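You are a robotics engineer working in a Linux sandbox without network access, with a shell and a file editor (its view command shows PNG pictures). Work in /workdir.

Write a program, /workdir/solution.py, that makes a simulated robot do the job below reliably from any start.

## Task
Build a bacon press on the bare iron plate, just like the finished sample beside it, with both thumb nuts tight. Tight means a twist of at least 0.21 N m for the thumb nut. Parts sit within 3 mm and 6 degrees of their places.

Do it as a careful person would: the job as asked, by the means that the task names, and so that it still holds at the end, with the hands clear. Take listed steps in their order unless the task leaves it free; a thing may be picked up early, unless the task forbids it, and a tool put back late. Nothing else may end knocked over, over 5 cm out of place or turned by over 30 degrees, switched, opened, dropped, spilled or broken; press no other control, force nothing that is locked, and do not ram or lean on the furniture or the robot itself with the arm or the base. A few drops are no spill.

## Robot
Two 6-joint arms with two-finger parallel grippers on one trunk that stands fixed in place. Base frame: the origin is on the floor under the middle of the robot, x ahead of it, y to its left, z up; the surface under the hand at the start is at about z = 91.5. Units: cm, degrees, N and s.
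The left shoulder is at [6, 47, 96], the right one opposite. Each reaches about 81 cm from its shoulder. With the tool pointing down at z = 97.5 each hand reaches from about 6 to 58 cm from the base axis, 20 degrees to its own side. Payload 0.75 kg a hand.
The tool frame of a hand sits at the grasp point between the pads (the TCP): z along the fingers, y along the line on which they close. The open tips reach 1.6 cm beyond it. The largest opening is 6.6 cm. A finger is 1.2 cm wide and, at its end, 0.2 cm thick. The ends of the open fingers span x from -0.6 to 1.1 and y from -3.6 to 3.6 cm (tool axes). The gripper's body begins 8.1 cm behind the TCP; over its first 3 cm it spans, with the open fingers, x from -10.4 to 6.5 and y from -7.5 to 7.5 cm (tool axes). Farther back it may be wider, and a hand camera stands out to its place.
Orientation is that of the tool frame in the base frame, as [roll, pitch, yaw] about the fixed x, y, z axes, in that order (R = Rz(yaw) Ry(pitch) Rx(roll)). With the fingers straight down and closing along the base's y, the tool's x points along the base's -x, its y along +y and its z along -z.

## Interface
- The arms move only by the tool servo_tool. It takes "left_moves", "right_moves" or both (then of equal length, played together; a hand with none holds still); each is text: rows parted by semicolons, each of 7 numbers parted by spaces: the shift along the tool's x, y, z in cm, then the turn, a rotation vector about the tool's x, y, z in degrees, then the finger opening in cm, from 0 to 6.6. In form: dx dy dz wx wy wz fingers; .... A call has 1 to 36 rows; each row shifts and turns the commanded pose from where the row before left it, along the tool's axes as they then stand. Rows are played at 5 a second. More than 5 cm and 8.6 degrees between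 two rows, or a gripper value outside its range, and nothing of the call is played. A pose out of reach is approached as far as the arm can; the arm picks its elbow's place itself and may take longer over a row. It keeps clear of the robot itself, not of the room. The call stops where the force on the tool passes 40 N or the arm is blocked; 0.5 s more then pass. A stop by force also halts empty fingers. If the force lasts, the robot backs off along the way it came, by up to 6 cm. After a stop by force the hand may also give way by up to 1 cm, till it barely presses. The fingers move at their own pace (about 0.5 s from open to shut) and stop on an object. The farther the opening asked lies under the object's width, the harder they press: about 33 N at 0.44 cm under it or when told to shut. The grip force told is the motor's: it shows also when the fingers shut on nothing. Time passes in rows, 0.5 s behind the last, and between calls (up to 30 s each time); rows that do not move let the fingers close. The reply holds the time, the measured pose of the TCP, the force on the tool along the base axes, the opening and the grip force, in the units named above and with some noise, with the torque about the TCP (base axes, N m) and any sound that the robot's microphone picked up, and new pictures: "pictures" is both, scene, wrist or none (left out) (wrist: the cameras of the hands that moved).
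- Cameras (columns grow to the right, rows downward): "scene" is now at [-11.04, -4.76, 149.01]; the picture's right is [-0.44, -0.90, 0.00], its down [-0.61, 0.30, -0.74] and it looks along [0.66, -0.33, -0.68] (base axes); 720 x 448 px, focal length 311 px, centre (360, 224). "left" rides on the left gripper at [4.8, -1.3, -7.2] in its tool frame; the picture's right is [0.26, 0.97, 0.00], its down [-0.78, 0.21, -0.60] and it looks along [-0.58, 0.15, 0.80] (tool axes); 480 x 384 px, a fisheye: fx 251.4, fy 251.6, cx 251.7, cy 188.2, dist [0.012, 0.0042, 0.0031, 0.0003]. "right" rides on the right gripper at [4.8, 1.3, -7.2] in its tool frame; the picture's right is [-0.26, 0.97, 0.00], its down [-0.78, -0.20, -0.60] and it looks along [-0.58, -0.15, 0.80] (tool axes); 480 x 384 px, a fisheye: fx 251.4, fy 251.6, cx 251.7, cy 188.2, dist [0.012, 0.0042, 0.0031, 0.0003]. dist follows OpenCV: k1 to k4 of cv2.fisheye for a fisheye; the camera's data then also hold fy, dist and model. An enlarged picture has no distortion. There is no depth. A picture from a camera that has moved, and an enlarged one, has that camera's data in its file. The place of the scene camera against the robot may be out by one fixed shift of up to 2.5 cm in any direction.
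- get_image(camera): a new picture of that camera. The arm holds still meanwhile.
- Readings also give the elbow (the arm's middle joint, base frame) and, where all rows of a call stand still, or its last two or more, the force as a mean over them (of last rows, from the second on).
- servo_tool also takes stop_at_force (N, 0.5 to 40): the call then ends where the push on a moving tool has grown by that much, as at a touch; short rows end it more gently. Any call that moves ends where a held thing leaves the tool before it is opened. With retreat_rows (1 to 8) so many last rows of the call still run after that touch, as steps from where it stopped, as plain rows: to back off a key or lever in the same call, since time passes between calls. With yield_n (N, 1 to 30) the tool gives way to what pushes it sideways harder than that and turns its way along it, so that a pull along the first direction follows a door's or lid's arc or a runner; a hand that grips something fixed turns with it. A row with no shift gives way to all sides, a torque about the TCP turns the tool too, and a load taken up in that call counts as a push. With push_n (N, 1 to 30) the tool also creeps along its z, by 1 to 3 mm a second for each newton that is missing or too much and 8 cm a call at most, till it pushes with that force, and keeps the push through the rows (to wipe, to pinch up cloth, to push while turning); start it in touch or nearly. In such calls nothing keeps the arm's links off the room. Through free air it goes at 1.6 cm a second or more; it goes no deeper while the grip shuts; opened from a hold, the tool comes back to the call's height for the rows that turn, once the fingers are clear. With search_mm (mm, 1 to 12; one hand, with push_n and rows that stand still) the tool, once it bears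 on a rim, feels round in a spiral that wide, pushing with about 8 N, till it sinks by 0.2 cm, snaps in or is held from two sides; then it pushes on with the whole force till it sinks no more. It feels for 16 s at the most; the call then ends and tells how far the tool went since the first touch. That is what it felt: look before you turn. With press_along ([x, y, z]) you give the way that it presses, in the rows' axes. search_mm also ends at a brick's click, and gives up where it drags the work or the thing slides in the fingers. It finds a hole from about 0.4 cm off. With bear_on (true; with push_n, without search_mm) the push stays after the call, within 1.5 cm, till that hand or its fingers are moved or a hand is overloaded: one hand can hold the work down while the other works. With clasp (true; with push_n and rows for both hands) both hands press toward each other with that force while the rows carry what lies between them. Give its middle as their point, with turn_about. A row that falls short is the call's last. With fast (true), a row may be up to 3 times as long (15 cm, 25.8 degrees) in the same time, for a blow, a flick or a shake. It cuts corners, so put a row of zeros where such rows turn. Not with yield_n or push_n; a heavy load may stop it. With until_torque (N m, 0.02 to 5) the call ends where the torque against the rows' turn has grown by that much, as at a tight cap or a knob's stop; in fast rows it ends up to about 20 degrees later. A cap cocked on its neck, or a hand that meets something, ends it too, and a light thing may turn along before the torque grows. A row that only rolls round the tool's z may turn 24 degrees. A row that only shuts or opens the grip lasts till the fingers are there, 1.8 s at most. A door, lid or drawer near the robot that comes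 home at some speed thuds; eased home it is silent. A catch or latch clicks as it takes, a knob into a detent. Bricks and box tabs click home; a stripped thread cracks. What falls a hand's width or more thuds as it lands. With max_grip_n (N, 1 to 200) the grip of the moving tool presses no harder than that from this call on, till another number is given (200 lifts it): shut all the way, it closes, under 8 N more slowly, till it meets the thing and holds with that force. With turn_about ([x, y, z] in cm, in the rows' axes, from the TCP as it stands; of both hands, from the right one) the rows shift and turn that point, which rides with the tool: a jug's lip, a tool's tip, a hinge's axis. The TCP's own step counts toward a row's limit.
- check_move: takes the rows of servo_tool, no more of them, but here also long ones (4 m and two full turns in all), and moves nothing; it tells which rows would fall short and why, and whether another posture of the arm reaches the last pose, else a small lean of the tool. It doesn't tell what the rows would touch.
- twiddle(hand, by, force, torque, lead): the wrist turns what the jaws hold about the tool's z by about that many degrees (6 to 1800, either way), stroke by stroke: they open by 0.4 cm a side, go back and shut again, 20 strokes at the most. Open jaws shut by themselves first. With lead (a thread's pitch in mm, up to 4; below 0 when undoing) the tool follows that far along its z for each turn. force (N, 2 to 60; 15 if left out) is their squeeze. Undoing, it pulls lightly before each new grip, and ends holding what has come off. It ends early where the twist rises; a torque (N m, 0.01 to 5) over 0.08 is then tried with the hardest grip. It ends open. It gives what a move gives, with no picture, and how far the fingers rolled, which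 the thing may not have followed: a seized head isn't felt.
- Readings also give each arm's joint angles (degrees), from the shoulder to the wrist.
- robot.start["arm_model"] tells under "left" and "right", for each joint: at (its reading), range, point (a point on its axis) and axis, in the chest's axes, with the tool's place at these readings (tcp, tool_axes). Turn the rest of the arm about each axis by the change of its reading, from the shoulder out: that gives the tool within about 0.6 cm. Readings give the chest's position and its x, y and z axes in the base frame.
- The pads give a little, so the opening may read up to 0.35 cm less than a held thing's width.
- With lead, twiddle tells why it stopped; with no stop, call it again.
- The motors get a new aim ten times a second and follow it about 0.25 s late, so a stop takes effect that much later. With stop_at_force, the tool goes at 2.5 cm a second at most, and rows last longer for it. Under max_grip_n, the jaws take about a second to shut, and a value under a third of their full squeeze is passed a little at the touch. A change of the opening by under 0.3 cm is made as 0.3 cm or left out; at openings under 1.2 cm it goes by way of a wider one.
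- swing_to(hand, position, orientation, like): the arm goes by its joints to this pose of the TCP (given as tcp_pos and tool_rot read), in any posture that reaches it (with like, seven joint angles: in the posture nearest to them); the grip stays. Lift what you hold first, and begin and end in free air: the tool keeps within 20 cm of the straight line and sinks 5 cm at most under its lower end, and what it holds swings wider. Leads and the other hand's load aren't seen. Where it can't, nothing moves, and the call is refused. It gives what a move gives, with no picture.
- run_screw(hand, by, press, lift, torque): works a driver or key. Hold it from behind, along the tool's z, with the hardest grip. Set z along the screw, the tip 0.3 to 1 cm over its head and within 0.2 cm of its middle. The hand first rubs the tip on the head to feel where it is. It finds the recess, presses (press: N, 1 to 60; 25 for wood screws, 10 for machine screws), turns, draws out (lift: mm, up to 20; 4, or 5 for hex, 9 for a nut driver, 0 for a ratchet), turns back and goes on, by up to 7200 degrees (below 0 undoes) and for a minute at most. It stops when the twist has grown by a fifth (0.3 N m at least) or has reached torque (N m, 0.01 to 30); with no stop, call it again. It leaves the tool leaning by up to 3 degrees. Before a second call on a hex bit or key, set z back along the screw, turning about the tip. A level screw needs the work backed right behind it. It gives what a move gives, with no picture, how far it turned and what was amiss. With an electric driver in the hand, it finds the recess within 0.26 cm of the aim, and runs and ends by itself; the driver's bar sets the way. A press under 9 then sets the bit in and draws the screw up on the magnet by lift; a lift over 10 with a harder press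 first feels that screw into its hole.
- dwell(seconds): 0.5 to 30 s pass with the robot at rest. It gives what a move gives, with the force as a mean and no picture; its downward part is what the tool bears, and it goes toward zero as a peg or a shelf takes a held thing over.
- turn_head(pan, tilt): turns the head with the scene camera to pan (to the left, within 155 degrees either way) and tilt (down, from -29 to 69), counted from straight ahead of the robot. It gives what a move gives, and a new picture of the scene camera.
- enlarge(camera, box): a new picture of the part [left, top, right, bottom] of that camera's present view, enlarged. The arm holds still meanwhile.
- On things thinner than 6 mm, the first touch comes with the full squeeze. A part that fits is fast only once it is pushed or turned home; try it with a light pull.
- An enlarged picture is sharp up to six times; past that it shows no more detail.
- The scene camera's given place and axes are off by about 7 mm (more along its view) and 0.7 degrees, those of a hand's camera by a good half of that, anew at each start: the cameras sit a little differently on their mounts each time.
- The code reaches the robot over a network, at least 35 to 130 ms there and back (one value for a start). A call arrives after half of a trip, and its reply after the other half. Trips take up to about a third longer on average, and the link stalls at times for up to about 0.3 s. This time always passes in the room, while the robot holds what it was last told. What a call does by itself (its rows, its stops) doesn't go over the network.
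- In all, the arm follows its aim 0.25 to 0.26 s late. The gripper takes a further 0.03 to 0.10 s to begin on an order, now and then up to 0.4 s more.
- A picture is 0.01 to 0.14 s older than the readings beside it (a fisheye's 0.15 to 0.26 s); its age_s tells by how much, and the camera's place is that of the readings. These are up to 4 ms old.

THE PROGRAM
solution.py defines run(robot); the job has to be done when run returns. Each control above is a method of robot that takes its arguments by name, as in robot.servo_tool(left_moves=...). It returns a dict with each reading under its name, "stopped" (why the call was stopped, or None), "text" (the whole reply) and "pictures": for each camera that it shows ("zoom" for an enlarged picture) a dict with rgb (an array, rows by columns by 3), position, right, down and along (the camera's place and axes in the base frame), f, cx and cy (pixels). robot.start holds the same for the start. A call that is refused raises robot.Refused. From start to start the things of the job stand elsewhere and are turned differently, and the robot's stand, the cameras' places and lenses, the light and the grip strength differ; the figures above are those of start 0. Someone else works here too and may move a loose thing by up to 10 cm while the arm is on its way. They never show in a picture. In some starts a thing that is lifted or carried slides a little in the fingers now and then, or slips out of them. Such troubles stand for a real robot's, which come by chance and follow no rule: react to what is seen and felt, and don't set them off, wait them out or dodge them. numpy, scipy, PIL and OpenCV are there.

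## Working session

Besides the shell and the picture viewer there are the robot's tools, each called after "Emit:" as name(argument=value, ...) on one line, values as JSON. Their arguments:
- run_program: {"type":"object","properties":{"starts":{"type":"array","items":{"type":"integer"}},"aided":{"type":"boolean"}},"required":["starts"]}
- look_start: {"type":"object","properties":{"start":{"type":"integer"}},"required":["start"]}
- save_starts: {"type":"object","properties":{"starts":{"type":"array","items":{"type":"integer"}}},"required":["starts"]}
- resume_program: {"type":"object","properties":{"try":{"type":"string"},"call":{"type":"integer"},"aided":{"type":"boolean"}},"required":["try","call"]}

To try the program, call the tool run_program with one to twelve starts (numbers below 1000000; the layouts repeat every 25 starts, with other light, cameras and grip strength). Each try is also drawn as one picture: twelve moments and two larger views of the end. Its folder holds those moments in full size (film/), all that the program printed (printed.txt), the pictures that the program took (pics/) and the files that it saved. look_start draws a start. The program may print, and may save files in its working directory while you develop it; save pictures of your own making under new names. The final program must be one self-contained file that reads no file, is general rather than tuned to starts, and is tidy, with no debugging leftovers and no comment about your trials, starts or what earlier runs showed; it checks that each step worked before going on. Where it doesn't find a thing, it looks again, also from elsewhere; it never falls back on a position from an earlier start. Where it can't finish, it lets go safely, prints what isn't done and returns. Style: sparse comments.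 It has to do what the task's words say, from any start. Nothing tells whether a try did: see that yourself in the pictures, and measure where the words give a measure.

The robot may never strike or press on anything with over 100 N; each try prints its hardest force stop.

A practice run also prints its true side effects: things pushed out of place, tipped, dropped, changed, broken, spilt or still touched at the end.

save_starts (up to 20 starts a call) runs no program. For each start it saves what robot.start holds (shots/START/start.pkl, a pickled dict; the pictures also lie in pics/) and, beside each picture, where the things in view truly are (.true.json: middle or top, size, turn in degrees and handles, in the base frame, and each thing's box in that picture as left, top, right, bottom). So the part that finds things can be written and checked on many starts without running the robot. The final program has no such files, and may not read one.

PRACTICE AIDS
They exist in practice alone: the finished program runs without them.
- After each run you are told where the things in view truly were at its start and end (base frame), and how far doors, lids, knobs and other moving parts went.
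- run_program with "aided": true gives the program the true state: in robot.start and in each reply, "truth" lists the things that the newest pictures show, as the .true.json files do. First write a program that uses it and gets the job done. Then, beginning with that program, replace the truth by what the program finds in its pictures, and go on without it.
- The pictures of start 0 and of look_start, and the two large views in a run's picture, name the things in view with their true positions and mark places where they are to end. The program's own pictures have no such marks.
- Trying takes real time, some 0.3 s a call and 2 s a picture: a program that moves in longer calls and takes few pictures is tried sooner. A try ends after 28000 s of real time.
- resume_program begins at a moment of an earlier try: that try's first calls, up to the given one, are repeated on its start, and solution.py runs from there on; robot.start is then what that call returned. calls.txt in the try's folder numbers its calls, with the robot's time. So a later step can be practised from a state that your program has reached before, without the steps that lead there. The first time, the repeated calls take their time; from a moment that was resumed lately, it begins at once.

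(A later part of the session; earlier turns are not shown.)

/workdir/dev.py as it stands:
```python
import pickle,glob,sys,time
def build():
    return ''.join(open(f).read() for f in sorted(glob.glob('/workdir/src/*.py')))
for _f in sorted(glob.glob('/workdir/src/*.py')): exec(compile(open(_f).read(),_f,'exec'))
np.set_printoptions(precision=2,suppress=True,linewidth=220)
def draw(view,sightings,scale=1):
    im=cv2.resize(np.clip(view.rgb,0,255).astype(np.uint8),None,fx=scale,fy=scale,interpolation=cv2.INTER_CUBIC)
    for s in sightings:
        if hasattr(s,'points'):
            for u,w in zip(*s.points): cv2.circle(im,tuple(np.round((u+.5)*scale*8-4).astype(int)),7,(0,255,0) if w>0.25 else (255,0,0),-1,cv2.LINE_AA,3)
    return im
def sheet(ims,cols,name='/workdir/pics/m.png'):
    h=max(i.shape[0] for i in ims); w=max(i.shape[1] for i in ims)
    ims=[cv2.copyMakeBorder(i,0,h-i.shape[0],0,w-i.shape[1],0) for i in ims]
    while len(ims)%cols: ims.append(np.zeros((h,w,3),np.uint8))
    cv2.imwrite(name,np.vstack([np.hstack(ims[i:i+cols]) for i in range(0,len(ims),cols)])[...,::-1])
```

```bash
cd /workdir; cat src/h_build.py src/i_build.py
```

```text
# ---------------------------------------------------------------- handling

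IN_HAND = np.array([0.08, 0.08, 0.1, 1 * DEG, 1 * DEG, 1 * DEG])
SLIPPED = np.array([0.05, 0.05, 0.2, 2 * DEG, 2 * DEG, 0.5 * DEG])
SWUNG = np.array([0.05, 0.05, 0.1, 2 * DEG, 4.5 * DEG, 0.5 * DEG])


class Handler(Planner):
    """Moves the arms about, and takes, leaves and pulls things."""

    @staticmethod
    def level(part):
        """The height of a part's underside over the table, at its higher hole."""
        return apply(part.locate(), np.outer([-1, 1], [STUD_X * (not part.shape.round), 0, 0]))[:, 2].max() - TABLE

    def travel(self, arm, goal):
        """Goes up, across and down, slowly at both ends."""
        stride = 2.5 if arm.held else 4.0
        low = arm.held and not arm.laden and all(thing.known for thing in self.things)
        way = self.low_way(arm, goal) if low else self.high_way(arm, goal, stride)
        path = [arm.q] + arm.pace(arm.q, way[0], stride) + way[1:] + arm.pace(way[-1], arm.joints_for(goal), stride)
        if len(path) > 1:
            first, last = ([a + (b - a) * share for share in (0.4, 0.12)] for a, b in (path[:2], path[:-3:-1]))
            arm.follow(first[::-1] + path[1:-1] + last + path[-1:], quick=True)

    def go_home(self, but=None):
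        for arm in self.arms:
            if arm is not but and np.linalg.norm((arm.locate() - arm.home)[:3, 3]) > 7:
                self.travel(arm, arm.home)

    def overlook(self, arm, xy, turn=0, lean=0):
        """Points the hand camera at a spot from high up, from a side that is turned so far against the shoulder's."""
        yaw, back = arm.outward(xy) + turn * DEG, np.clip(arm.radius(xy) - 20, 2, 13)
        T = arm.raised(pose((*xy - back * unit(yaw), TABLE), facing(yaw, lean * DEG)), CRUISE)
        self.travel(arm, pose(T[:3, 3], facing(heading(xy - T[:2, 3]), lean * DEG)))

    def calibrate(self, arm):
        """Measures the hand camera against the fingers, and the joints against the things on the table."""
        marks = [thing for thing in self.standing(self.sample, self.plate) if not thing.shape.small] or [self.plate]
        if not marks[0].known:
            raise Setback('the head camera shows too little')
        nearest, arm.opening = min(marks, key=lambda thing: arm.radius(thing.xy)), 3.0
        second, fingers_seen, views = self.plate if self.plate.known else nearest, False, 0
        for thing, turn, lean in ((nearest, 0, 0), (second, 0, 15), (nearest, 65, 0), (nearest, -65, 0)):
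            self.overlook(arm, thing.xy, turn, lean)
            fingers_seen = fingers_seen or self.look_at_fingers(arm)
            views += self.look_around(arm)
        arm.calibrated = fingers_seen and views > 1
        if not arm.calibrated:
            arm.forget()
            raise Setback('the %s hand camera shows too little' % arm.side)

    def ready(self, arm):
        """Whether a plan for the arm can go ahead; a first use is spent on calibration."""
        return arm.calibrated or self.calibrate(arm)

    def visit(self, xy, turn=0):
        """Brings the nearer hand's camera to bear on a spot. Returns that arm."""
        arm = min(self.arms, key=lambda arm: arm.radius(xy) + 15 * (arm is self.left))
        self.go_home(but=arm)
        self.ready(arm)
        arm.opening = 6.6
        self.overlook(arm, xy, turn)
        self.look_around(arm)
        return arm

    def examine(self, part):
        """Has a close look at a part that may have toppled."""
        if not any(self.identify(self.visit(part.xy, turn), part) for turn in (0, 60, -60)):
            self.lose(part)
            raise Setback('the %s cannot be made out' % part.name)
        part.doubtful = False

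    def scout(self, thing):
        """Looks for a missing thing with the hand cameras: behind the tall things first, then all over the table."""
        views = [(tall.xy, turn) for tall in (self.plate, self.sample) if tall.known for turn in (-75, 75)]
        for xy, turn in views + [(xy, 0) for xy in lattice(WORK_LOW + 12, WORK_HIGH - 14, 27)]:
            self.scan(self.visit(xy, turn), thing)
            if thing.known:
                break

    def look_twice(self, arm, thing):
        """Looks at a thing, once more with wider doubt if need be."""
        if self.look(arm, thing):
            return True
        self.belief.loosen(thing, on_top(0.5, 3))
        self.belief.loosen(arm.offsets, np.full(6, 0.3 * DEG))
        return self.look(arm, thing)

    def require(self, arm, thing):
        """Gives a thing up as moved if it is not seen where it was."""
        arm.misses = 0 if self.look_twice(arm, thing) else arm.misses + 1
        if arm.misses:
            if thing not in self.fixed:
                self.lose(thing)
            if arm.misses > 1 + (arm is self.right):
                arm.forget()
            raise Setback('the %s is not where it was' % thing.name)

    def close_on(self, thing, place, grasp):
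        """Brings the fingers round a thing, whose grasped spot is place(), and shuts them."""
        _, arm, yaw, lean, tilt = grasp

        def aim():
            along = yaw + wrap(yaw_of(place()) - yaw, np.pi)
            return holding(thing.kind, place(), yaw if thing.shape.round or thing is self.plate else along, lean, tilt)

        arm.opening = opening_for(thing.kind)
        self.travel(arm, backed(aim(), thing.kind))
        for _ in range(3):
            self.require(arm, thing)
            off = between(arm.locate(), backed(aim(), thing.kind))
            if np.linalg.norm(off[:2]) < 0.6 and np.linalg.norm(off[3:]) < 3 * DEG:
                break
            arm.slide(backed(aim(), thing.kind))
        arm.slide(aim() @ pose((0, 0, -0.9)))
        self.look(arm, thing)
        slack = 0.5 if thing is self.plate else 0.2
        if arm.settle(aim(), (0, 0, 1), 0.7 * slack, slack) > slack + 0.45:
            raise Setback('the fingers do not get down to the %s' % thing.name)
        self.shut(arm, thing)

    def shut(self, arm, thing):
        arm.grip(0.0)
        if abs(arm.width + 0.1 - (0.6 if thing is self.plate else thing.shape.width)) > 0.4:
            raise Setback('the fingers missed the %s' % thing.name)

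    def take(self, part, grasp):
        part.doubtful = True
        self.close_on(part, part.locate, grasp)
        arm, T, W = grasp.arm, grasp.arm.locate(), part.locate()
        along = np.cross(T[:3, 1], W[:3, 2]) / np.linalg.norm(np.cross(T[:3, 1], W[:3, 2]))
        held = inv(T) @ pose(W[:3, 3], np.c_[along, T[:3, 1], np.cross(along, T[:3, 1])])
        held[1, 3] = 0
        if (T @ held)[:3, 0] @ W[:3, 0] < 0:
            held = held @ HALF_TURN
        if part.name == 'weight' and arm.leverage(T) > LEVERAGE:
            arm.slide(self.haul(arm, part, W, T)[1], 0.5, learn=False)
        part.put(held, IN_HAND * (4 if grasp.tilt else 1), arm)
        arm.held, arm.origin = part, (W, grasp)
        self.load_changed(arm, part)
        arm.lift(3.0 if arm.laden else CARRY, 1.0)
        self.check_held(arm, exactly=False)
        part.doubtful = False

    def load_changed(self, arm, part):
        if part.name == 'weight':
            self.belief.loosen(arm.offsets, np.array([0, 0.4, 0.4, 0.2, 0.4, 0]) * DEG)

    def see_held(self, arm, pushed=False):
        """Measures how the part now sits between the fingers. Returns whether it could."""
        for sigma in (SWUNG if pushed and not arm.held.shape.round else SLIPPED, 4 * SLIPPED):
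            self.belief.loosen(arm.held, sigma)
            if arm.holds and self.look(arm, arm.held):
                return True
        return False

    def check_held(self, arm, pushed=False, exactly=True):
        if not self.see_held(arm, pushed) and (exactly or not arm.holds):
            raise Setback('the %s has slipped' % arm.held.name)

    def setting(self, part, W, yaw):
        """The tool's pose that puts the held part at W, with the hand turned near yaw."""
        tool = inv(self.belief.value[part])
        turn = wrap(yaw - heading(-(W @ tool)[:3, 0]))
        return W @ pose(R=about_z(turn if part.shape.round else np.pi * np.round(turn / np.pi))) @ tool

    def let_go(self, arm, T, sigma, carrier=None, shove=np.zeros(3)):
        part, arm.held = arm.held, None
        part.put(T, sigma, carrier)
        if shove.any():
            arm.slide(shifted(arm.locate(), shove), 0.5, learn=False)
        arm.grip(opening_for(part.kind))
        self.load_changed(arm, part)

    def put_down(self, W, grasp, righting=False):
        """Leaves the held part on the table: the same way up as it was, or else turned over."""
        arm, part = grasp.arm, grasp.arm.held
        T = holding(part.kind, W, grasp.yaw, grasp.lean)
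        shove = (T - self.haul(arm, part, W, T)[1])[:3, 3] if arm.laden else np.zeros(3)

        def aim(gap):
            R = facing(grasp.yaw, grasp.lean, grasp.tilt) if righting else self.setting(part, W, grasp.yaw)[:3, :3]
            X = apply(pose(R=R) @ self.belief.value[part], np.vstack(part.shape.solids + part.shape.lines))
            return pose(np.r_[W[:2, 3] - (X.min(0) + X.max(0))[:2] / 2, TABLE + gap - X[:, 2].min()] - shove, R)

        self.travel(arm, arm.raised(aim(0), 5.0))
        self.check_held(arm, exactly=False)
        arm.slide(aim(0.5), 1.0)
        arm.slide(aim(-0.15), 0.3, learn=False)
        self.let_go(arm, flat(W[:2, 3], grasp.yaw if righting else yaw_of(part.locate())), on_top(0.4, 3), shove=shove)
        arm.slide(backed(arm.locate(), part.kind))
        if righting:
            part.kind, part.doubtful = RIGHTING[part.kind][0], True
        else:
            self.require(arm, part)

    def relay(self, part, lane=()):
        """Moves a part to a better place, turning it over if it has toppled. Returns whether there was a way."""
        righting = part.kind in RIGHTING and self.plan_righting(part, lane)
        plan = righting or self.plan_relay(part, lane)
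        if plan and self.ready(plan[1].arm):
            self.take(part, plan[1])
            self.put_down(*plan[2:], bool(righting))
        return bool(plan)

    def drag(self, part):
        """Draws a bar out of a tight place by one end. Returns whether there was a way."""
        plan = not part.shape.small and self.plan_drag(part)
        if plan and self.ready(plan[1].arm):
            _, grasp, x, shift = plan
            arm, part.doubtful = grasp.arm, True
            self.close_on(part, lambda: part.locate() @ pose((x, 0, 0)), grasp)
            drop = apply(part.locate(), (x, 0, 0))[2] - TABLE
            part.put(flat(part.xy + shift[:2], yaw_of(part.locate())), on_top(1, 10))
            arm.slide(shifted(arm.locate(), shift), 0.8, learn=False)
            arm.slide(shifted(arm.locate(), -drop * UP), 0.5, learn=False)
            arm.grip(opening_for(part.kind))
            arm.slide(backed(arm.locate(), part.kind))
        return bool(plan)

    def set_aside(self, arm):
        plan = self.plan_spot(arm, arm.held, self.spots(arm.held, ()), arm.origin[1].lean)
        self.put_down(*plan[1:] if plan else arm.origin)

    def pull(self, x, grasp, shift):
        self.close_on(self.plate, lambda: self.on_stud(x, self.stack_height()), grasp)
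        arm, T = grasp.arm, grasp.arm.locate()
        arm.slide(shifted(T, shift), 0.8, learn=False)
        self.plate.put(shifted(self.plate.locate(), (arm.locate() - T)[:3, 3] * [1, 1, 0]), on_top(1, 15))
        arm.grip(opening_for('plate'))
        for part in self.loose():
            if propped(part.locate()):
                self.lose(part)
        arm.slide(backed(arm.locate(), 'plate'))

    def shift_plate(self, shunned=()):
        """One step toward having the plate where the right hand can work on it: clears its way, or pulls it.

        Returns whether there was a way."""
        studs = {x: self.on_stud(x, self.stack_height()) for x in (-STUD_X, STUD_X)}
        grasps = {x: [grasp for arm in self.arms for lean in LEANS for grasp in [self.grasp(arm, self.plate, W, lean)] if grasp]
                  for x, W in studs.items()}
        stuck = set()
        for x, shift, lane, blocking in self.lanes([x for x in studs if grasps[x]], shunned):
            for part in [] if stuck.issuperset(blocking) else sorted(blocking, key=lambda part: self.right.radius(part.xy)):
                if part not in stuck and self.relay(part, lane):
                    return True
                stuck.add(part)
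            plan = not blocking and self.plan_pull(studs[x], grasps[x], shift)
            if plan:
                if not any(self.relay(part, lane) for part in self.shut_in(lane[-1])) and self.ready(plan[1].arm):
                    self.pull(x, *plan[1:])
                return True
        return False

    def recover(self):
        """Frees the hands after a setback, keeping hold of what they still carry."""
        for arm in self.arms:
            if arm.held and not arm.holds:
                self.lose(arm.held)
                arm.held = None
            if arm.laden and arm.leverage(arm.locate()) > LEVERAGE + 5:
                sink = np.eye(6)[1] * self.level(arm.held) / arm.radius(arm.held.xy)
                arm.follow(arm.pace(arm.q, arm.q + sink, 0.5) or [arm.q], learn=False)
                self.let_go(arm, flat(arm.held.xy, yaw_of(arm.held.locate())), on_top(0.4, 3))
            if not arm.held and not arm.opening:
                arm.grip(min(6.6, arm.width + 1.6))
            if arm.locate()[2, 3] < TABLE + HOVER + 2:
                arm.lift(TABLE + HOVER + 3 - arm.locate()[2, 3])


# ---------------------------------------------------------------- building

AMPLE, FIRM = 0.36, 0.26  # N m, as felt: a twist that is plenty, and one that is enough if the fingers then slip


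class Builder(Handler):
    """Stacks the parts on the studs and tightens the nuts."""

    def __init__(self, robot):
        super().__init__(robot)
        self.sought, self.relaid, self.setbacks, self.troubled = [], [], 0, False
        self.idle_twists = [0.04]
        self.due = [-2, -1, -2, -1]  # tightening one nut can ease the other, so each gets a second turn

    def take_aim(self, part, x, yaw, move):
        """Measures the held part, the plate and the tips of the studs from the side, and ends above them."""
        arm, studs, views = self.right, [x] if part.shape.round else [-STUD_X, STUD_X], 0
        for i, T in enumerate(islice(self.viewpoints(arm, self.setting(part, self.on_stud(x, HOVER), yaw), studs), 4)):
            (arm.slide if i else move)(T)
            if not i:
                self.check_held(arm)
            if (self.look if views else self.look_twice)(arm, self.plate):
                views += 1
                for tip in (self.tips[stud] for stud in studs):
                    if self.in_sight(arm, tip):
                        self.look(arm, tip)
            if views == len(studs):
                break
        if not views:
            raise Setback('the plate is not where it was')
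        arm.slide(self.setting(part, self.on_stud(x, HOVER), yaw))
        self.look(arm, self.plate)

    def hop(self, part, W, yaw, level, count, nudge):
        """Tries to get the held part down past a level where its holes may catch. Later tries are set off from W."""
        arm, radius = self.right, (nudge + 0.007 * count) * bool(count)
        W = flat(W[:2, 3] + radius * unit(2.4 * count), yaw_of(W) + 0.6 * DEG * np.sin(4 * count))

        def aim(height):
            return self.setting(part, shifted(W, (level + height) * UP), yaw)

        arm.slide(aim(0.8), 0.5)
        arm.settle(aim(0.4), self.belief.value[part][:3, 3], 0.05)
        arm.slide(aim(-0.3), 0.25, learn=False)
        arm.slide(shifted(arm.locate(), (aim(-0.95) - arm.locate())[2, 3] * UP), 0.25, learn=False, press=True)
        self.check_held(arm, pushed=True)
        return self.level(part) < level - 0.4

    def thread(self, part, x, yaw):
        """Brings the held part's holes over the tips of the studs."""
        arm, tips = self.right, STUD_TOP - 0.7 * (part.kind == 'shield')
        self.take_aim(part, x, yaw, partial(self.travel, arm))
        for count in range(13):
            if count % 4 == 1:
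                arm.lift(HOVER - self.level(part))
                self.take_aim(part, x, yaw, arm.slide)
            if self.hop(part, self.on_stud(x, 0), yaw, tips, count, 0.11):
                return
        raise Setback('the %s does not go on the stud' % part.name)

    def lower(self, part, seat, yaw):
        """Lets the held part down its studs in stages, easing it past any place where it catches."""
        arm, counts = self.right, iter(range(1, 21))
        for _ in range(16):
            W, goal = flat(part.xy, yaw_of(part.locate())), self.level(part) - 1.3
            last = goal < seat + 0.1
            arm.slide(self.setting(part, shifted(W, (seat - 0.25 if last else goal) * UP), yaw), 0.5, learn=False, press=last)
            # A bar that catches at one end swings in the fingers, so that the hand shows only half of it.
            felt = seat + (part.locate()[2, 3] - TABLE - seat) * (2 if last and not part.shape.round else 1)
            if last or felt > goal + 0.5:
                self.see_held(arm, pushed=True)
            level = max(felt, self.level(part))
            if not arm.holds or last and level < seat + 0.7:
                return
            if level > goal + 0.5 and not any(self.hop(part, W, yaw, level, count, 0.05) for count in counts):
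                break
        raise Setback('the %s sticks on the stud' % part.name)

    def mount(self, part, x, seat, grasp):
        self.thread(part, x, grasp.yaw)
        if part.kind == 'nut':
            self.right.held = None
            part.put(pose((x, 0, seat)), IN_HAND * [1, 1, 3, 1, 1, 1], self.plate)
            self.mounted.append(part)
            return self.run_down(part, seat)
        self.lower(part, seat, grasp.yaw)
        self.let_go(self.right, pose((x, 0, seat)), IN_HAND, self.plate)
        if not self.seated(part, seat + 0.7):
            self.take(part, grasp)
            raise Setback('the %s does not lie on its seat' % part.name)
        self.mounted.append(part)

    def seated(self, part, level):
        """Draws the open hand back from a part on the studs, and sees that the part is no higher than the level."""
        arm = self.right
        arm.lift(3.0)
        self.belief.loosen(part, [0, 0, 0.25, 0, 0, 0])
        seen = self.look(arm, part)
        arm.lift(max(0.5, TABLE + HOVER + 1.6 - arm.locate()[2, 3]))
        if not seen or self.level(part) > level - 0.2:
            self.belief.loosen(part, [0, 0, 0.5, 0, 0, 0])
            self.look(arm, self.plate)
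            self.look(arm, part)
        return self.level(part) < level

    def run_down(self, nut, seat):
        """Turns the nut that the fingers hold, stroke by stroke, until it bears on the grip."""
        arm, (start, end) = self.right, self.right.limits[5]
        height = TABLE + seat + 0.6 + FINGER_TIP
        for stroke in range(14):
            stopped = arm.roll(end, 16 * DEG, until_torque=0.12)
            if not stopped:
                self.idle_twists.append(arm.twist)
            if stopped or not stroke:
                arm.relax()
            arm.grip(opening_for('nut'))
            if stopped:
                self.belief.loosen(self.plate, on_top(0.2, 1.5))
                if not self.seated(nut, seat + 0.4):
                    raise Setback('the nut binds above its seat')
                return self.fixed.append(nut)
            arm.roll(start, 23 * DEG)
            if abs(height - arm.locate()[2, 3]) > 0.15:
                arm.settle(shifted(arm.locate(), (height - arm.locate()[2, 3]) * UP), (0, 0, 1), 0.15, 0.15)
            self.shut(arm, nut)
        raise Setback('the nut does not go down')

    def close_on_nut(self, nut, offset=0.0):
        yaw = self.right.outward(nut.xy)
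        self.belief.loosen(nut, [0, 0, 0.1 if nut in self.fixed else 0.3, 0, 0, 0])
        self.close_on(nut, lambda: flat(nut.xy + offset * unit(yaw), z=nut.locate()[2, 3]), Grasp(0, self.right, yaw, 0, 0))

    def wrench(self):
        """Turns the held nut on in small steps while the pads stay on it. Returns the twists that were felt."""
        arm, origin, twists = self.right, self.right.locate(), [0.0]
        while len(twists) < 15 and twists[-1] < AMPLE:
            arm.roll(arm.order[5] + 4 * DEG, 4 * DEG)
            if not arm.width > 2.4:
                break
            twists.append(arm.twist - np.median(self.idle_twists))
            if np.linalg.norm((arm.locate() - origin)[:3, 3]) > 0.35:
                break
        arm.relax()
        return np.array(twists)

    def tighten(self, nut):
        """Grips a nut in the middle of the pads and turns it, again and again, until it resists firmly."""
        for _ in range(5):
            self.close_on_nut(nut, 0.2)
            twists = self.wrench()
            self.right.grip(opening_for('nut'))
            self.right.lift(4.0)
            self.belief.loosen(self.plate, on_top(0.2, 1.5))
            peaks = np.maximum.accumulate(twists)
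            if peaks[-1] >= AMPLE or np.any((peaks >= FIRM) & (twists < peaks - 0.08)):
                return self.due.pop()
            if peaks[-1] < 0.08 and len(twists) > 6:
                return self.fixed.remove(nut)
        raise Setback('the nut does not get tight')

    def find_on_stud(self, part):
        """Sees whether a lost part sits on the stud that it was meant for."""
        name, x, seat = STEPS[len(self.mounted)]
        for turn in (-50, 50) if part.name == name and self.plate.known else ():
            arm = self.visit(self.on_stud(x, 0)[:2, 3] + 5 * unit(self.right.outward(self.plate.xy)), turn)
            part.kind = name
            part.put(pose((x, 0, seat)), IN_HAND * [1, 1, 3, 1, 1, 1], self.plate)
            if self.sight(arm, self.picture_of(arm, part), part, 0.5):
                part.doubtful = False
                return self.mounted.append(part)
            self.lose(part)

    def seek(self, thing):
        if self.sought.count(thing) > 2:
            raise Hopeless('the %s is nowhere to be seen' % thing.name)
        if thing.doubtful:
            self.find_on_stud(thing)
        if not thing.known:
            self.scout(thing)
        if not thing.known:
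            self.sought.append(thing)

    def add_part(self):
        """Mounts the next part, or first brings it, or something that hems it in, to a better place."""
        name, x, seat = STEPS[len(self.mounted)]
        parts = [part for part in self.loose() if part.name == name]
        if not parts:
            return self.seek(next(thing for thing in self.things if thing.name == name and not thing.known))
        plan = cheapest(self.plan_mount(part, x, seat) for part in parts if part.kind == name)
        if plan:
            _, part, take, leave = plan
            self.take(part, take)
            return self.mount(part, x, seat, leave)
        self.make_way(parts)

    def make_way(self, parts):
        """Moves one of the parts, or else the nearest thing that may be in the way."""
        feet = np.vstack([apply(part.locate(), part.shape.foot) for part in parts])
        ranks = {other: max(0, other.distance(feet).min()) + 6 * self.relaid.count(other)
                 for other in self.loose() + [self.plate] * (self.stack_height() < 8)}
        ranks.update({part: 6 * max(0, self.relaid.count(part) - 2) - 1 for part in parts})
        for thing in sorted((thing for thing in ranks if ranks[thing] < 18), key=ranks.get):
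            if self.shift_plate(parts) if thing is self.plate else self.relay(thing) or self.drag(thing):
                return self.relaid.append(thing)
        raise Setback('no %s can be reached' % parts[0].name)

    def advance(self):
        """Does the next thing that is due."""
        for arm in self.arms:
            if arm.held:
                return self.set_aside(arm)
        if not self.right.calibrated:
            return self.calibrate(self.right)
        for thing in self.things:
            if not thing.known and (thing is self.plate or thing not in self.sought):
                return self.seek(thing)
            if thing.known and thing.doubtful:
                return self.examine(thing)
        for nut, (name, _, seat) in zip(self.mounted, STEPS):
            if name == 'nut' and nut not in self.fixed:
                self.close_on_nut(nut)
                return self.run_down(nut, seat)
        if len(self.mounted) == len(STEPS):
            self.due.append(self.due.pop(0))
            return self.tighten(self.mounted[self.due[-1]])
        if self.off_station(self.plate.locate()) < 0:
            return self.add_part()
        if not self.shift_plate():
            raise Setback('there is no way to bring the plate within reach')

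    def empty_hands(self):
        for arm in self.arms:
            if arm.held:
                self.set_aside(arm)

    def attempt(self, *actions):
        """Does the actions in turn, and tells whether that went without a setback."""
        try:
            for action in (self.recover,) * self.troubled + actions:
                action()
            self.troubled = False
        except (Setback, self.robot.Refused) as setback:
            print('Setback: %s.' % setback)
            self.setbacks, self.troubled = self.setbacks + 1, True
        return not self.troubled

    def work(self):
        for _ in range(120):
            if not self.due:
                return
            if self.setbacks > 24:
                break
            self.attempt(self.go_home, self.survey, self.advance)
        raise Hopeless('too much has gone wrong')

    def finish(self):
        any(self.attempt(self.empty_hands, self.go_home) for _ in range(4))
        undone = ['mounting a ' + name for name, _, _ in STEPS[len(self.mounted):]] + ['tightening the nuts']
        print('Not done: %s.' % ', '.join(undone) if self.due else 'The press is built and both nuts are tight.')


def run(robot):
    builder = Builder(robot)
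    try:
        builder.work()
    except Hopeless as reason:
        print('Giving up: %s.' % reason)
    finally:
        builder.finish()
```

```bash
cd /workdir; cat t18.py; cat mc.sh; cat t29.py; cat harness.py drops.py
```

```text
# Monte Carlo of the planner: estimate bias and things moved by someone else
from t3 import *
import harness, random
N=int(os.environ.get('N',9))
def we(B,g,W):
    T=holding('weight',W,*g[2:]); return '(e%d,d%.0f)'%(g.arm.joints_for(T)[2]/DEG,np.linalg.norm((T-B.haul(g.arm,B.things[2],W,T)[1])[:3,3]))
def simulate(k,seed,verbose=False):
    rng=np.random.default_rng(seed*100+k); B=world(k); acts=[]; t0=time.time(); S.out=open('/dev/null','w')
    bias=rng.normal(0,0.9,2)*bool(seed); B.overview.edge+=1.6+bias[0]
    for t in B.things:
        if t.known: t.put(shifted(t.locate(),np.r_[bias,0]),on_top(1,1))
    B.sought=[B.sample]
    for a in B.arms: a.calibrated=True
    moves=[1] if seed else []
    def take(part,g):
        if moves and rng.random()<(0.5 if part.name=='weight' else 0.15):
            moves.pop()
            for _ in range(200):
                W=flat(part.xy+rng.uniform(5,10)*unit(rng.uniform(0,7)),yaw_of(part.locate())); X=apply(W,part.shape.foot)
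                if min(o.distance(X).min() for o in B.standing(part))>1.5 and B.overview.on_table(X-[2,0,0]).all() and X[:,0].max()<66:
                    part.put(W,on_top(1,1)); acts.append('MOVED:%s>%d,%d'%(part.kind[:2],*part.xy)); raise Setback('moved')
        g.arm.held=part; part.carrier=None; g.arm.origin=(part.locate(),g); acts.append('%s:%s%d%s'%(g.arm.side[0],part.kind[:2],round(g.lean/DEG),'t'*bool(g.tilt)))
        if part.kind=='weight': acts[-1]+=we(B,g,part.locate())
    def low(part,g,goal):
        if part.kind=='weight' or not os.environ.get('LOW'): return
        arm=g.arm; W,take=arm.origin; T=holding(part.kind,W,*take[2:]); q=arm.q; arm.q=arm.joints_for(shifted(T,CARRY*UP)); part.put(inv(T)@W,IN_HAND,arm); w=arm.width; arm.width=part.shape.width
        t=time.process_time(); way=B.low_way(arm,goal); t=time.process_time()-t; path=[arm.q]+way+[arm.joints_for(goal)]
        fine=[arm.locate(q=a+(b-a)*s) for a,b in zip(path,path[1:]) for s in (0.25,0.5,0.75,1)]
        load=apply(B.belief.value[part],part.shape.foot); Q=np.array(way)
        out=np.maximum(arm.limits[:,0]-Q,Q-arm.limits[:,1]).max(0)/DEG
        z=np.array([apply(P,load)[:,2].min()-TABLE for P in fine])
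        print('LOW',k,part.kind,len(way),'room %.1f'%B.room(fine[4:-4] or fine,arm.width,load),'over %.0f j%d'%(out.max(),out.argmax()),'z min %.1f mean %.1f'%(z.min(),z.mean()),'%.1fs'%t,file=sys.stderr)
        arm.q=q; arm.width=w; part.put(W,on_top(1,1))
    def put_down(W,g,righting=False):
        low(g.arm.held,g,g.arm.raised(holding(g.arm.held.kind,W,*g[2:]),5.0))
        arm=g.arm; part=arm.held; part.put(flat(W[:2,3],g.yaw),on_top(1,1)); arm.held=None; acts[-1]+='>%d,%d'%tuple(W[:2,3])
        if part.kind=='weight': acts[-1]+=we(B,g,W)
    def mount(part,x,seat,g):
        low(part,g,holding(part.kind,B.on_stud(x,HOVER),*g[2:]))
        if part.kind=='weight': acts[-1]+='(m%d)'%(g.arm.joints_for(holding('weight',B.on_stud(0,HOVER),*g[2:]))[2]/DEG)
        B.right.held=None; part.put(pose((x,0,seat)),IN_HAND,B.plate); B.mounted.append(part); B.fixed+=[part]*(part.kind=='nut'); acts[-1]+='!'
    def pull(x,g,shift):
        arm,lean=g.arm,g.lean; P=B.sweep(x,shift)[-1-(rng.random()<.5)]; B.plate.put(P,on_top(1,1)); acts.append('%s:PULL%d>%d,%d'%(arm.side[0],round(lean/DEG),*B.plate.xy))
    B.take,B.put_down,B.mount,B.pull=take,put_down,mount,pull
    while len(B.mounted)<N and len(acts)<N*2+14:
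        try: B.advance()
        except Setback as e:
            if str(e)!='moved': acts.append('SETBACK %s'%e); break
    print('OK  ' if len(B.mounted)==N else 'FAIL',k,seed,len(acts),'%.0fs'%(time.time()-t0),' '.join(acts),flush=True)
    return B
if __name__=='__main__':
    for seed in map(int,sys.argv[1].split(',')):
        for k in map(int,sys.argv[2:] or range(25)): simulate(k,seed)
export OMP_NUM_THREADS=1 OPENBLAS_NUM_THREADS=1
(timeout 570 python3 t18.py $1 $3 > mc0.txt &  timeout 570 python3 t18.py $2 $3 > mc1.txt; wait); cat mc0.txt mc1.txt | python3 -c "
import sys
for l in sys.stdin:
    w=l.split(); i=min([i for i,x in enumerate(w) if 'we' in x] or [4]); print(*w[:5],*w[i:][:7], l[l.index('SETBACK'):].strip() if 'SETBACK' in l else '')"
# replay: identification of dropped bars, and the plans that follow
from harness import *
import re,io,contextlib
def one(d,n):
    cks=sorted(int(f[2:6]) for f in os.listdir(d) if f.startswith('ck')); lines=open(d+'/dev.txt').read().split('\n')
    ck=max(c for c in cks if c<n)
    # begin where it was lost
    lost=[int(l[:4]) for l in lines if ('PRINT Setback' in l) and int(l[:4])<n]
    ck=min(c for c in cks if c>=lost[-1]) if lost else ck
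    def body(B):
        B.troubled=False
        while S.n<n: B.go_home(); B.survey(); B.advance()
        part=next(t for t in B.things if t.name==name); t=time.time()
        say('RES',part.kind,'mount',bool(part.kind==name and B.plan_mount(part,0,1.2)),'takes',len(list(B.takes(part))),'right',part.kind in RIGHTING and short(B.plan_righting(part,())),'drag',short(B.plan_drag(part)),'%.1fs'%(time.time()-t))
    name=next(l for l in lines if 'IDENT' in l and int(l[:4])==n).split()[3].replace('lying','weight'); f=io.StringIO()
    with contextlib.redirect_stdout(f):
        try: offline(d,ck,body)
        except SystemExit as e: print('RES',e)
        except Setback as e: print('RES',e)
    out=f.getvalue().split('\n'); print(d[5:],n,*[re.sub(r' +',' ',l[11:]) for l in out if 'IDENT' in l][-1:],'\n     ',*[l[l.index('RES'):] for l in out if 'RES' in l],flush=True)
if __name__=='__main__':
  for a in sys.argv[1:]:
    d,ns=a.split(':')
    for n in ns.split(','): one('runs/'+d,int(n))
# development wrapper: logs, overlays, truth comparisons, checkpoints
import dev, pickle, time, os, traceback, copy
from dev import *
class S: n=0; clock=0; truth={}; out=None; last=None; depth=0; t0=time.time(); B=None; pics=True; dir='.'
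def say(*a):
    print('%4d %5.1f'%(S.n,S.clock),' '*S.depth+' '.join(str(x) for x in a),file=S.out,flush=True)
def enc(r):
    r=dict(r); r['pictures']={c:{**p,'rgb':cv2.imencode('.png',p['rgb'])[1]} for c,p in r.get('pictures',{}).items()}; return r
def dec(r):
    r=dict(r); r['pictures']={c:{**p,'rgb':cv2.imdecode(p['rgb'],1)} for c,p in r.get('pictures',{}).items()}; return r
def load(d):
    f=open(d+'/log.pk','rb'); L=[]
    while True:
        try: L.append(pickle.load(f))
        except EOFError: return L
def note(r):
    S.clock=r.get('clock',S.clock); S.last=r
    if r.get('truth'): S.truth=r['truth']
class Log:
    def __init__(s,robot):
        s.r=robot; s.start=robot.start; s.Refused=robot.Refused; s.f=open('log.pk','wb'); pickle.dump((S.n,'start',{},enc(robot.start)),s.f); note(robot.start)
    def __getattr__(s,n):
        def f(**k):
            r=getattr(s.r,n)(**k); S.n+=1; pickle.dump((S.n,n,k,enc(r)),s.f); s.f.flush(); note(r)
            if r.get('stopped'): say('STOPPED',r['stopped'])
            for key in r:
                if 'sound' in key or 'heard' in key: say('SOUND',key,r[key])
            return r
        return f
class Replay:
    class Refused(Exception): pass
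    def __init__(s,d):
        s.L={x[0]:x for x in load(d)}; s.start=dec(s.L[min(s.L)][3])
    def __getattr__(s,n):
        def f(**k):
            S.n+=1
            if S.n not in s.L or s.L[S.n][1]!=n: raise SystemExit('replay diverged at %d: %s'%(S.n,n))
            r=dec(s.L[S.n][3]); note(r); return r
        return f
def err(thing):
    T=thing.locate(); c=[t for t in S.truth if thing.name in t['name']]
    if not c: return ''
    t=min(c,key=lambda t:np.linalg.norm(np.array(t['centre'][:2])-T[:2,3]))
    m=apply(T,[0,0,t['size'][2]/2])
    return 'true %s err %s%s tilt %s/%.1f'%(np.array(t['centre']),m-t['centre'],'' if thing.shape.round else ' yaw %.1f'%(wrap(yaw_of(T)-t['yaw']*DEG,np.pi)/DEG),t['tilt'],np.arccos(min(1,T[2,2]))/DEG)
def short(x):
    if isinstance(x,Arm): return x.side
    if isinstance(x,Thing): return x.kind+(str(x.xy.round(1)) if x.known else '?')
    if isinstance(x,np.ndarray) and x.shape==(4,4): return 'T%s'%x[:3,3].round(2)
    if isinstance(x,np.ndarray) and x.ndim==1 and len(x)>6: return str(x.round(2))
    if isinstance(x,(list,tuple)): return '('+','.join(short(y) for y in x[:7])+')'
    if isinstance(x,(float,np.floating)): return '%.2f'%x
    if callable(x): return 'f'
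    return str(x)
def trace(cls,name,ret=False):
    f=getattr(cls,name)
    def g(self,*a,**k):
        if not ret: say(name,*[short(x) for x in a])
        S.depth+=1; t=time.process_time()
        try: r=f(self,*a,**k)
        finally: S.depth-=1
        if ret: say(name,short(a[0]) if a else '','->',short(r),'%.1fs'%(time.process_time()-t))
        return r
    setattr(cls,name,g)
for n in 'drag calibrate take put_down shift_plate thread mount run_down let_go recover scout pull lower examine find_on_stud tighten'.split():
    if hasattr(Builder,n): trace(Builder,n)
for n in 'plan_drag look_around plan_mount plan_relay plan_righting hop seated wrench'.split(): trace(Builder,n,True)
_init=Sighting.__init__
def init(self,*a,**k): _init(self,*a,**k); S.sighting=self
Sighting.__init__=init
_sight=Watcher.sight
def sight(self,arm,view,thing,*a,**k):
    _,T,cov=self.expect(arm,thing); r=_sight(self,arm,view,thing,*a,**k); s=S.sighting; d=between(T,s.T); _,T2,_=self.expect(arm,thing); e=between(T,T2)
    if s.score>0 or not a: say('see',thing.kind,'OK' if r else 'FAIL','%.2f %.2f'%(s.score,s.seen),'sd',np.sqrt(np.diag(cov)[:3]),'d',e[:3],(e[3:]/DEG).round(1),err(thing))
    if S.pics and s.score>0: cv2.imwrite(S.dir+'/s%04d_%s.jpg'%(S.n,thing.kind),draw(view,[s])[...,::-1])
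    return r
Watcher.sight=sight
_fing=Watcher.look_at_fingers
def fing(self,arm):
    r=_fing(self,arm); d=between(arm.told_mount,self.belief.value[arm.mount]); say('fingers %.2f'%S.sighting.score,arm.told_mount[:3,:3]@d[:3],d[3:]/DEG); return r
Watcher.look_at_fingers=fing
_search=Watcher.search
def search(self,view,things,*a,**k):
    t=time.process_time(); r=_search(self,view,things,*a,**k)
    say('survey %.1fs real %d'%(time.process_time()-t,time.time()-S.t0),' '.join(short(t) for t in things))
    say('  offsets',*[self.belief.value[a.offsets]/DEG for a in self.arms],'scene',between(self.told_head,self.belief.value['scene'])[:3],'plate',err(self.plate) if self.plate.known else '')
    im=np.clip(view.rgb,0,255).astype(np.uint8); im[~view.unclaimed]=im[~view.unclaimed]*[.7,1,.7]
    if S.pics: cv2.imwrite(S.dir+'/o%04d.jpg'%S.n,im[...,::-1])
    return r
Watcher.search=search
_follow=Arm.follow
def follow(self,path,*a,**k):
    try: return _follow(self,path,*a,**k)
    finally:
        T=self.locate(); say('go',self.side[0],len(path),T[:3,3],'miss',(T-self.locate(q=path[-1]))[:3,3],((self.q-path[-1])/DEG).round(1),'F',np.array(S.last.get(self.side+'_force',0)).round(0),'w',self.width)
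Arm.follow=follow
_grip=Arm.grip
def grip(self,o,*a,**k):
    p=self.locate()[:3,3]; r=_grip(self,o,*a,**k); say('grip',o,'w',self.width,S.last.get(self.side+'_grasp_force'),'moved',self.locate()[:3,3]-p); return r
Arm.grip=grip
_print=print
dev.print=lambda *a: (say('PRINT',*a),S.said.append(1),len(S.said)>6 and 'Setback' in a[0] or _print(str(a[0]).replace('the right arm stopped','r').replace('(right hand)','')[:90]))
S.said=[]
def checkpoint(B):
    keep=B.robot,B.overview
    B.robot=B.right.robot=B.left.robot=B.overview=None
    pickle.dump((S.n,B),open(S.dir+'/ck%04d.pk'%S.n,'wb'))
    B.robot,B.overview=keep; B.right.robot=B.left.robot=B.robot
def restore(f,robot):
    S.n,B=pickle.load(open(f,'rb')); B.robot=B.right.robot=B.left.robot=robot
    if not hasattr(B,'sought'):
        B.sought,B.setbacks,B.troubled,B.sample=[],0,False,B.things[1]
        for t in B.things+list(B.tips.values()): t.name=t.kind; t.doubtful=not t.known; t.__dict__.pop('shape',None)
    for a in B.arms: a.__dict__.setdefault('misses',0)
    B.troubled=False; B.__dict__.setdefault('relaid',[])
    if not hasattr(B,'due'): B.due,B.idle_twists,B.fixed=[-2,-1,-2,-1],[0.04],[B.plate]+list(B.tight)
    return B
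_survey=Watcher.survey
def survey(self): checkpoint(self); return _survey(self)
Watcher.survey=survey
def main(robot,ck=None,body=None):
    S.out=open('dev.txt','w')
    if ck: S.n=int(ck[-7:-3])
    robot=Log(robot); B=restore(ck,robot) if ck else Builder(robot)
    try:
        if body: body(B)
        else:
            try: B.work()
            except Hopeless as e: dev.print('Giving up: %s'%e)
            B.finish()
    except Exception:
        say(traceback.format_exc()); print(traceback.format_exc()[-160:])
    say('end real %d'%(time.time()-S.t0))
def offline(d,ck=None,body=None):
    S.out=sys.stdout; S.dir='/workdir/pics/off'; os.makedirs(S.dir,exist_ok=True); robot=Replay(d)
    B=restore(d+'/ck%04d.pk'%ck,robot) if ck else Builder(robot); S.B=B
    body(B) if body else B.work()
_roll=Arm.roll
def roll(self,*a,**k):
    r=_roll(self,*a,**k); say('roll %.1f order %.1f twist %.2f'%(self.q[5]/DEG,self.order[5]/DEG,self.twist),self.locate()[:3,3],'w',self.width,[(t['centre'],t['yaw'],t['tilt']) for t in S.truth if ('nut' in t['name'] or 'plate' in t['name']) and t['centre'][2]>96]); return r
Arm.roll=roll

_identify=Watcher.identify
def identify(self,arm,part):
    S.fits=[]; _i=Sighting.__init__
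    def i2(s,view,shape,*a,**k): _i(s,view,shape,*a,**k); S.fits.append((next(k for k in SHAPES if SHAPES[k] is shape),s,view))
    Sighting.__init__=i2
    try: return _identify(self,arm,part)
    finally:
        Sighting.__init__=_i; best={}
        for k,s,v in S.fits[:-1]:
            if k not in best or s.score>best[k].score: best[k]=s
        say('IDENT',part.kind,{k:'%.2f/%.2f'%(s.score,s.seen) for k,s in best.items()},err(part))
Watcher.identify=identify
_held=Handler.see_held
def held(self,arm,pushed=False):
    z=arm.held.locate()[2,3]-TABLE; r=_held(self,arm,pushed)
    if pushed: say('FELT',arm.held.kind,'%.2f seen %.2f'%(z,self.level(arm.held)))
    return r
Handler.see_held=held
# practice only: lets parts fall near the plate on purpose, to exercise the recovery
from harness import *
def saboteur(robot,todo,until):
    rng=np.random.default_rng(int(robot.start['pictures']['scene']['rgb'].sum())+len(todo)); todo=list(todo); thread=Builder.thread
    def bad(self,part,x,yaw):
        if part.name not in todo: return thread(self,part,x,yaw)
        todo.remove(part.name); arm=self.right
        for _ in range(50):
            off=np.r_[rng.uniform(-3,3),rng.choice([-1,1])*rng.uniform(0.5,5.5),0]*(0.6 if part.shape.small else 1); turn=rng.choice([0,0,1])*rng.uniform(-60,60)*DEG
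            T=self.setting(part,self.on_stud(x,HOVER)@pose(off,about_z(turn)),yaw)
            if arm.reaches(T,3,arm.laden): break
        self.travel(arm,T); arm.grip(min(6.6,arm.width+0.8)); arm.grip(0.0)
        r=self.robot.get_image(camera='right'); cv2.imwrite('drop%04d.jpg'%S.n,r['pictures']['right']['rgb'][...,::-1])
        P=inv(self.plate.locate()); c=[t for t in S.truth if part.name in t['name']]
        say('DROP',part.name,off,int(turn/DEG),[(apply(P,t['centre']).round(1).tolist(),t['tilt'],int(wrap(t['yaw']*DEG-yaw_of(self.plate.locate()),np.pi)/DEG)) for t in c])
        raise Setback('dropped')
    Builder.thread=bad
    advance=Builder.advance
    def adv(self):
        if len(self.mounted)>=until: raise Hopeless('experiment over')
        return advance(self)
    Builder.advance=adv
```

```bash
cd /workdir; cat t3.py | head -40; export OMP_NUM_THREADS=1 OPENBLAS_NUM_THREADS=1; (N=1 timeout 570 python3 t18.py 0,1 > mc0.txt &  N=1 timeout 570 python3 t18.py 2,3 > mc1.txt; wait); cat mc0.txt mc1.txt | awk '{print $1}' | sort | uniq -c; grep -h FAIL mc0.txt mc1.txt
```

```text
# offline planner test on true layouts
from harness import *
import json
S.out=sys.stdout
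class Fake:
    def __init__(s,k): s.start=pickle.load(open(f'shots/{k}/start.pkl','rb'))
    def turn_head(s,**k): return s.start
class OV:
    bare=None
    def on_table(s,X): return (X[...,0]>s.edge)&(X[...,1]>-70)&(X[...,1]<32)
    def at(s,im,X): return np.ones(X.shape[:-1])
def world(k):
    B=Builder(Fake(k)); tr=json.load(open(f'shots/{k}/pics/000_scene.true.json'))['things']; B.overview=OV()
    B.overview.edge=27 if min(t['centre'][0] for t in tr)<36.2 else 32
    for t in tr:
        kind='sample' if 'sample' in t['name'] else t['name'].split()[-1]
        next(x for x in B.things if x.kind==kind and not x.known).put(flat(t['centre'],t['yaw']*DEG),on_top(1,1))
    if not B.sample.known:
        w=B.things[2].xy; B.sample.put(flat((61.5 if B.overview.edge>30 else 56.5,7.5 if w[1]<12 else 15),-90*DEG),on_top(1,1))
    return B
if __name__=='__main__':
  for k in map(int,sys.argv[1:] or range(25)):
    B=world(k); acts=[]; t0=time.time(); S.out=open('/dev/null','w')
    for a in B.arms: a.calibrated=True
    def take(part,g): g.arm.held=part; acts.append('%s:%s%d%s'%(g.arm.side[0],part.kind[:2],round(g.lean/DEG),'t'*bool(g.tilt)))
    def put_down(arm,W,yaw): arm.held.put(flat(W[:2,3],yaw),on_top(1,1)); arm.held=None; acts[-1]+='>%d,%d'%tuple(W[:2,3])
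    def mount(part,x,seat,yaw): B.right.held=None; part.put(pose((x,0,seat)),IN_HAND,B.plate); B.mounted.append(part); B.tight+=[part]*(part.kind=='nut'); acts[-1]+='!'
    def pull(x,g,shift): arm,lean=g.arm,g.lean; B.plate.put(shifted(B.plate.locate(),shift),on_top(1,1)); acts.append('%s:PULL%d>%d,%d'%(arm.side[0],round(lean/DEG),*B.plate.xy))
    B.take,B.put_down,B.mount,B.pull=take,put_down,mount,pull
    try:
        while len(B.mounted)<9 and len(acts)<25: B.advance()
    except Setback as e: acts.append('SETBACK %s'%e)
    print(k,len(acts),'%.0fs'%(time.time()-t0),' '.join(acts),flush=True)
      1 FAIL
     40 OK
FAIL 23 0 16 33s r:fe0>42,-44 r:gr0>54,-46 r:sp0>42,-52 r:sp15>54,-54 r:PULL15>46,-24 r:PULL0>43,-30 l:we0(e71,d0)>44,20(e80,d0) l:we0(e80,d0)>44,16(e72,d0) l:we0(e72,d0)>44,20(e80,d0) l:sh0>34,6 l:we0(e80,d0)>38,20(e93,d0) r:nu30>42,-18 r:sh15>40,-60 l:we0(e93,d0)>34,8(e75,d0) r:nu0>36,-8 r:nu0>34,-14Traceback (most recent call last):
  File "/workdir/harness.py", line 93, in follow
    try: return _follow(self,path,*a,**k)
                ~~~~~~~^^^^^^^^^^^^^^^^^^
  File "/workdir/src/d_arm.py", line 198, in follow
    stopped = self.play(orders + orders[-1:])
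  File "/workdir/src/d_arm.py", line 146, in play
    reply = self.robot.servo_tool(**{self.side + '_moves': text}, **options)
            ^^^^^^^^^^^^^^^^^^^^^
AttributeError: 'Fake' object has no attribute 'servo_tool'

During handling of the above exception, another exception occurred:

Traceback (most recent call last):
  File "/workdir/t18.py", line 53, in <module>
    for k in map(int,sys.argv[2:] or range(25)): simulate(k,seed)
                                                 ~~~~~~~~^^^^^^^^
  File "/workdir/t18.py", line 46, in simulate
    try: B.advance()
         ~~~~~~~~~^^
  File "/workdir/src/i_build.py", line 229, in advance
    return self.add_part()
           ~~~~~~~~~~~~~^^
  File "/workdir/src/i_build.py", line 196, in add_part
    self.make_way(parts)
    ~~~~~~~~~~~~~^^^^^^^
  File "/workdir/src/i_build.py", line 205, in make_way
    if self.shift_plate(parts) if thing is self.plate else self.relay(thing) or self.drag(thing):
                                                                                ~~~~~~~~~^^^^^^^
  File "/workdir/harness.py", line 60, in g
    try: r=f(self,*a,**k)
           ~^^^^^^^^^^^^^
  File "/workdir/src/h_build.py", line 215, in drag
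    self.close_on(part, lambda: part.locate() @ pose((x, 0, 0)), grasp)
    ~~~~~~~~~~~~~^^^^^^^^^^^^^^^^^^^^^^^^^^^^^^^^^^^^^^^^^^^^^^^^^^^^^^
  File "/workdir/src/h_build.py", line 111, in close_on
    self.travel(arm, backed(aim(), thing.kind))
    ~~~~~~~~~~~^^^^^^^^^^^^^^^^^^^^^^^^^^^^^^^^
  File "/workdir/src/h_build.py", line 26, in travel
    arm.follow(first[::-1] + path[1:-1] + last + path[-1:], quick=True)
    ~~~~~~~~~~^^^^^^^^^^^^^^^^^^^^^^^^^^^^^^^^^^^^^^^^^^^^^^^^^^^^^^^^^
  File "/workdir/harness.py", line 95, in follow
    T=self.locate(); say('go',self.side[0],len(path),T[:3,3],'miss',(T-self.locate(q=path[-1]))[:3,3],((self.q-path[-1])/DEG).round(1),'F',np.array(S.last.get(self.side+'_force',0)).round(0),'w',self.width)
                                                                                                                                                    ^^^^^^^^^^
AttributeError: 'NoneType' object has no attribute 'get'
```

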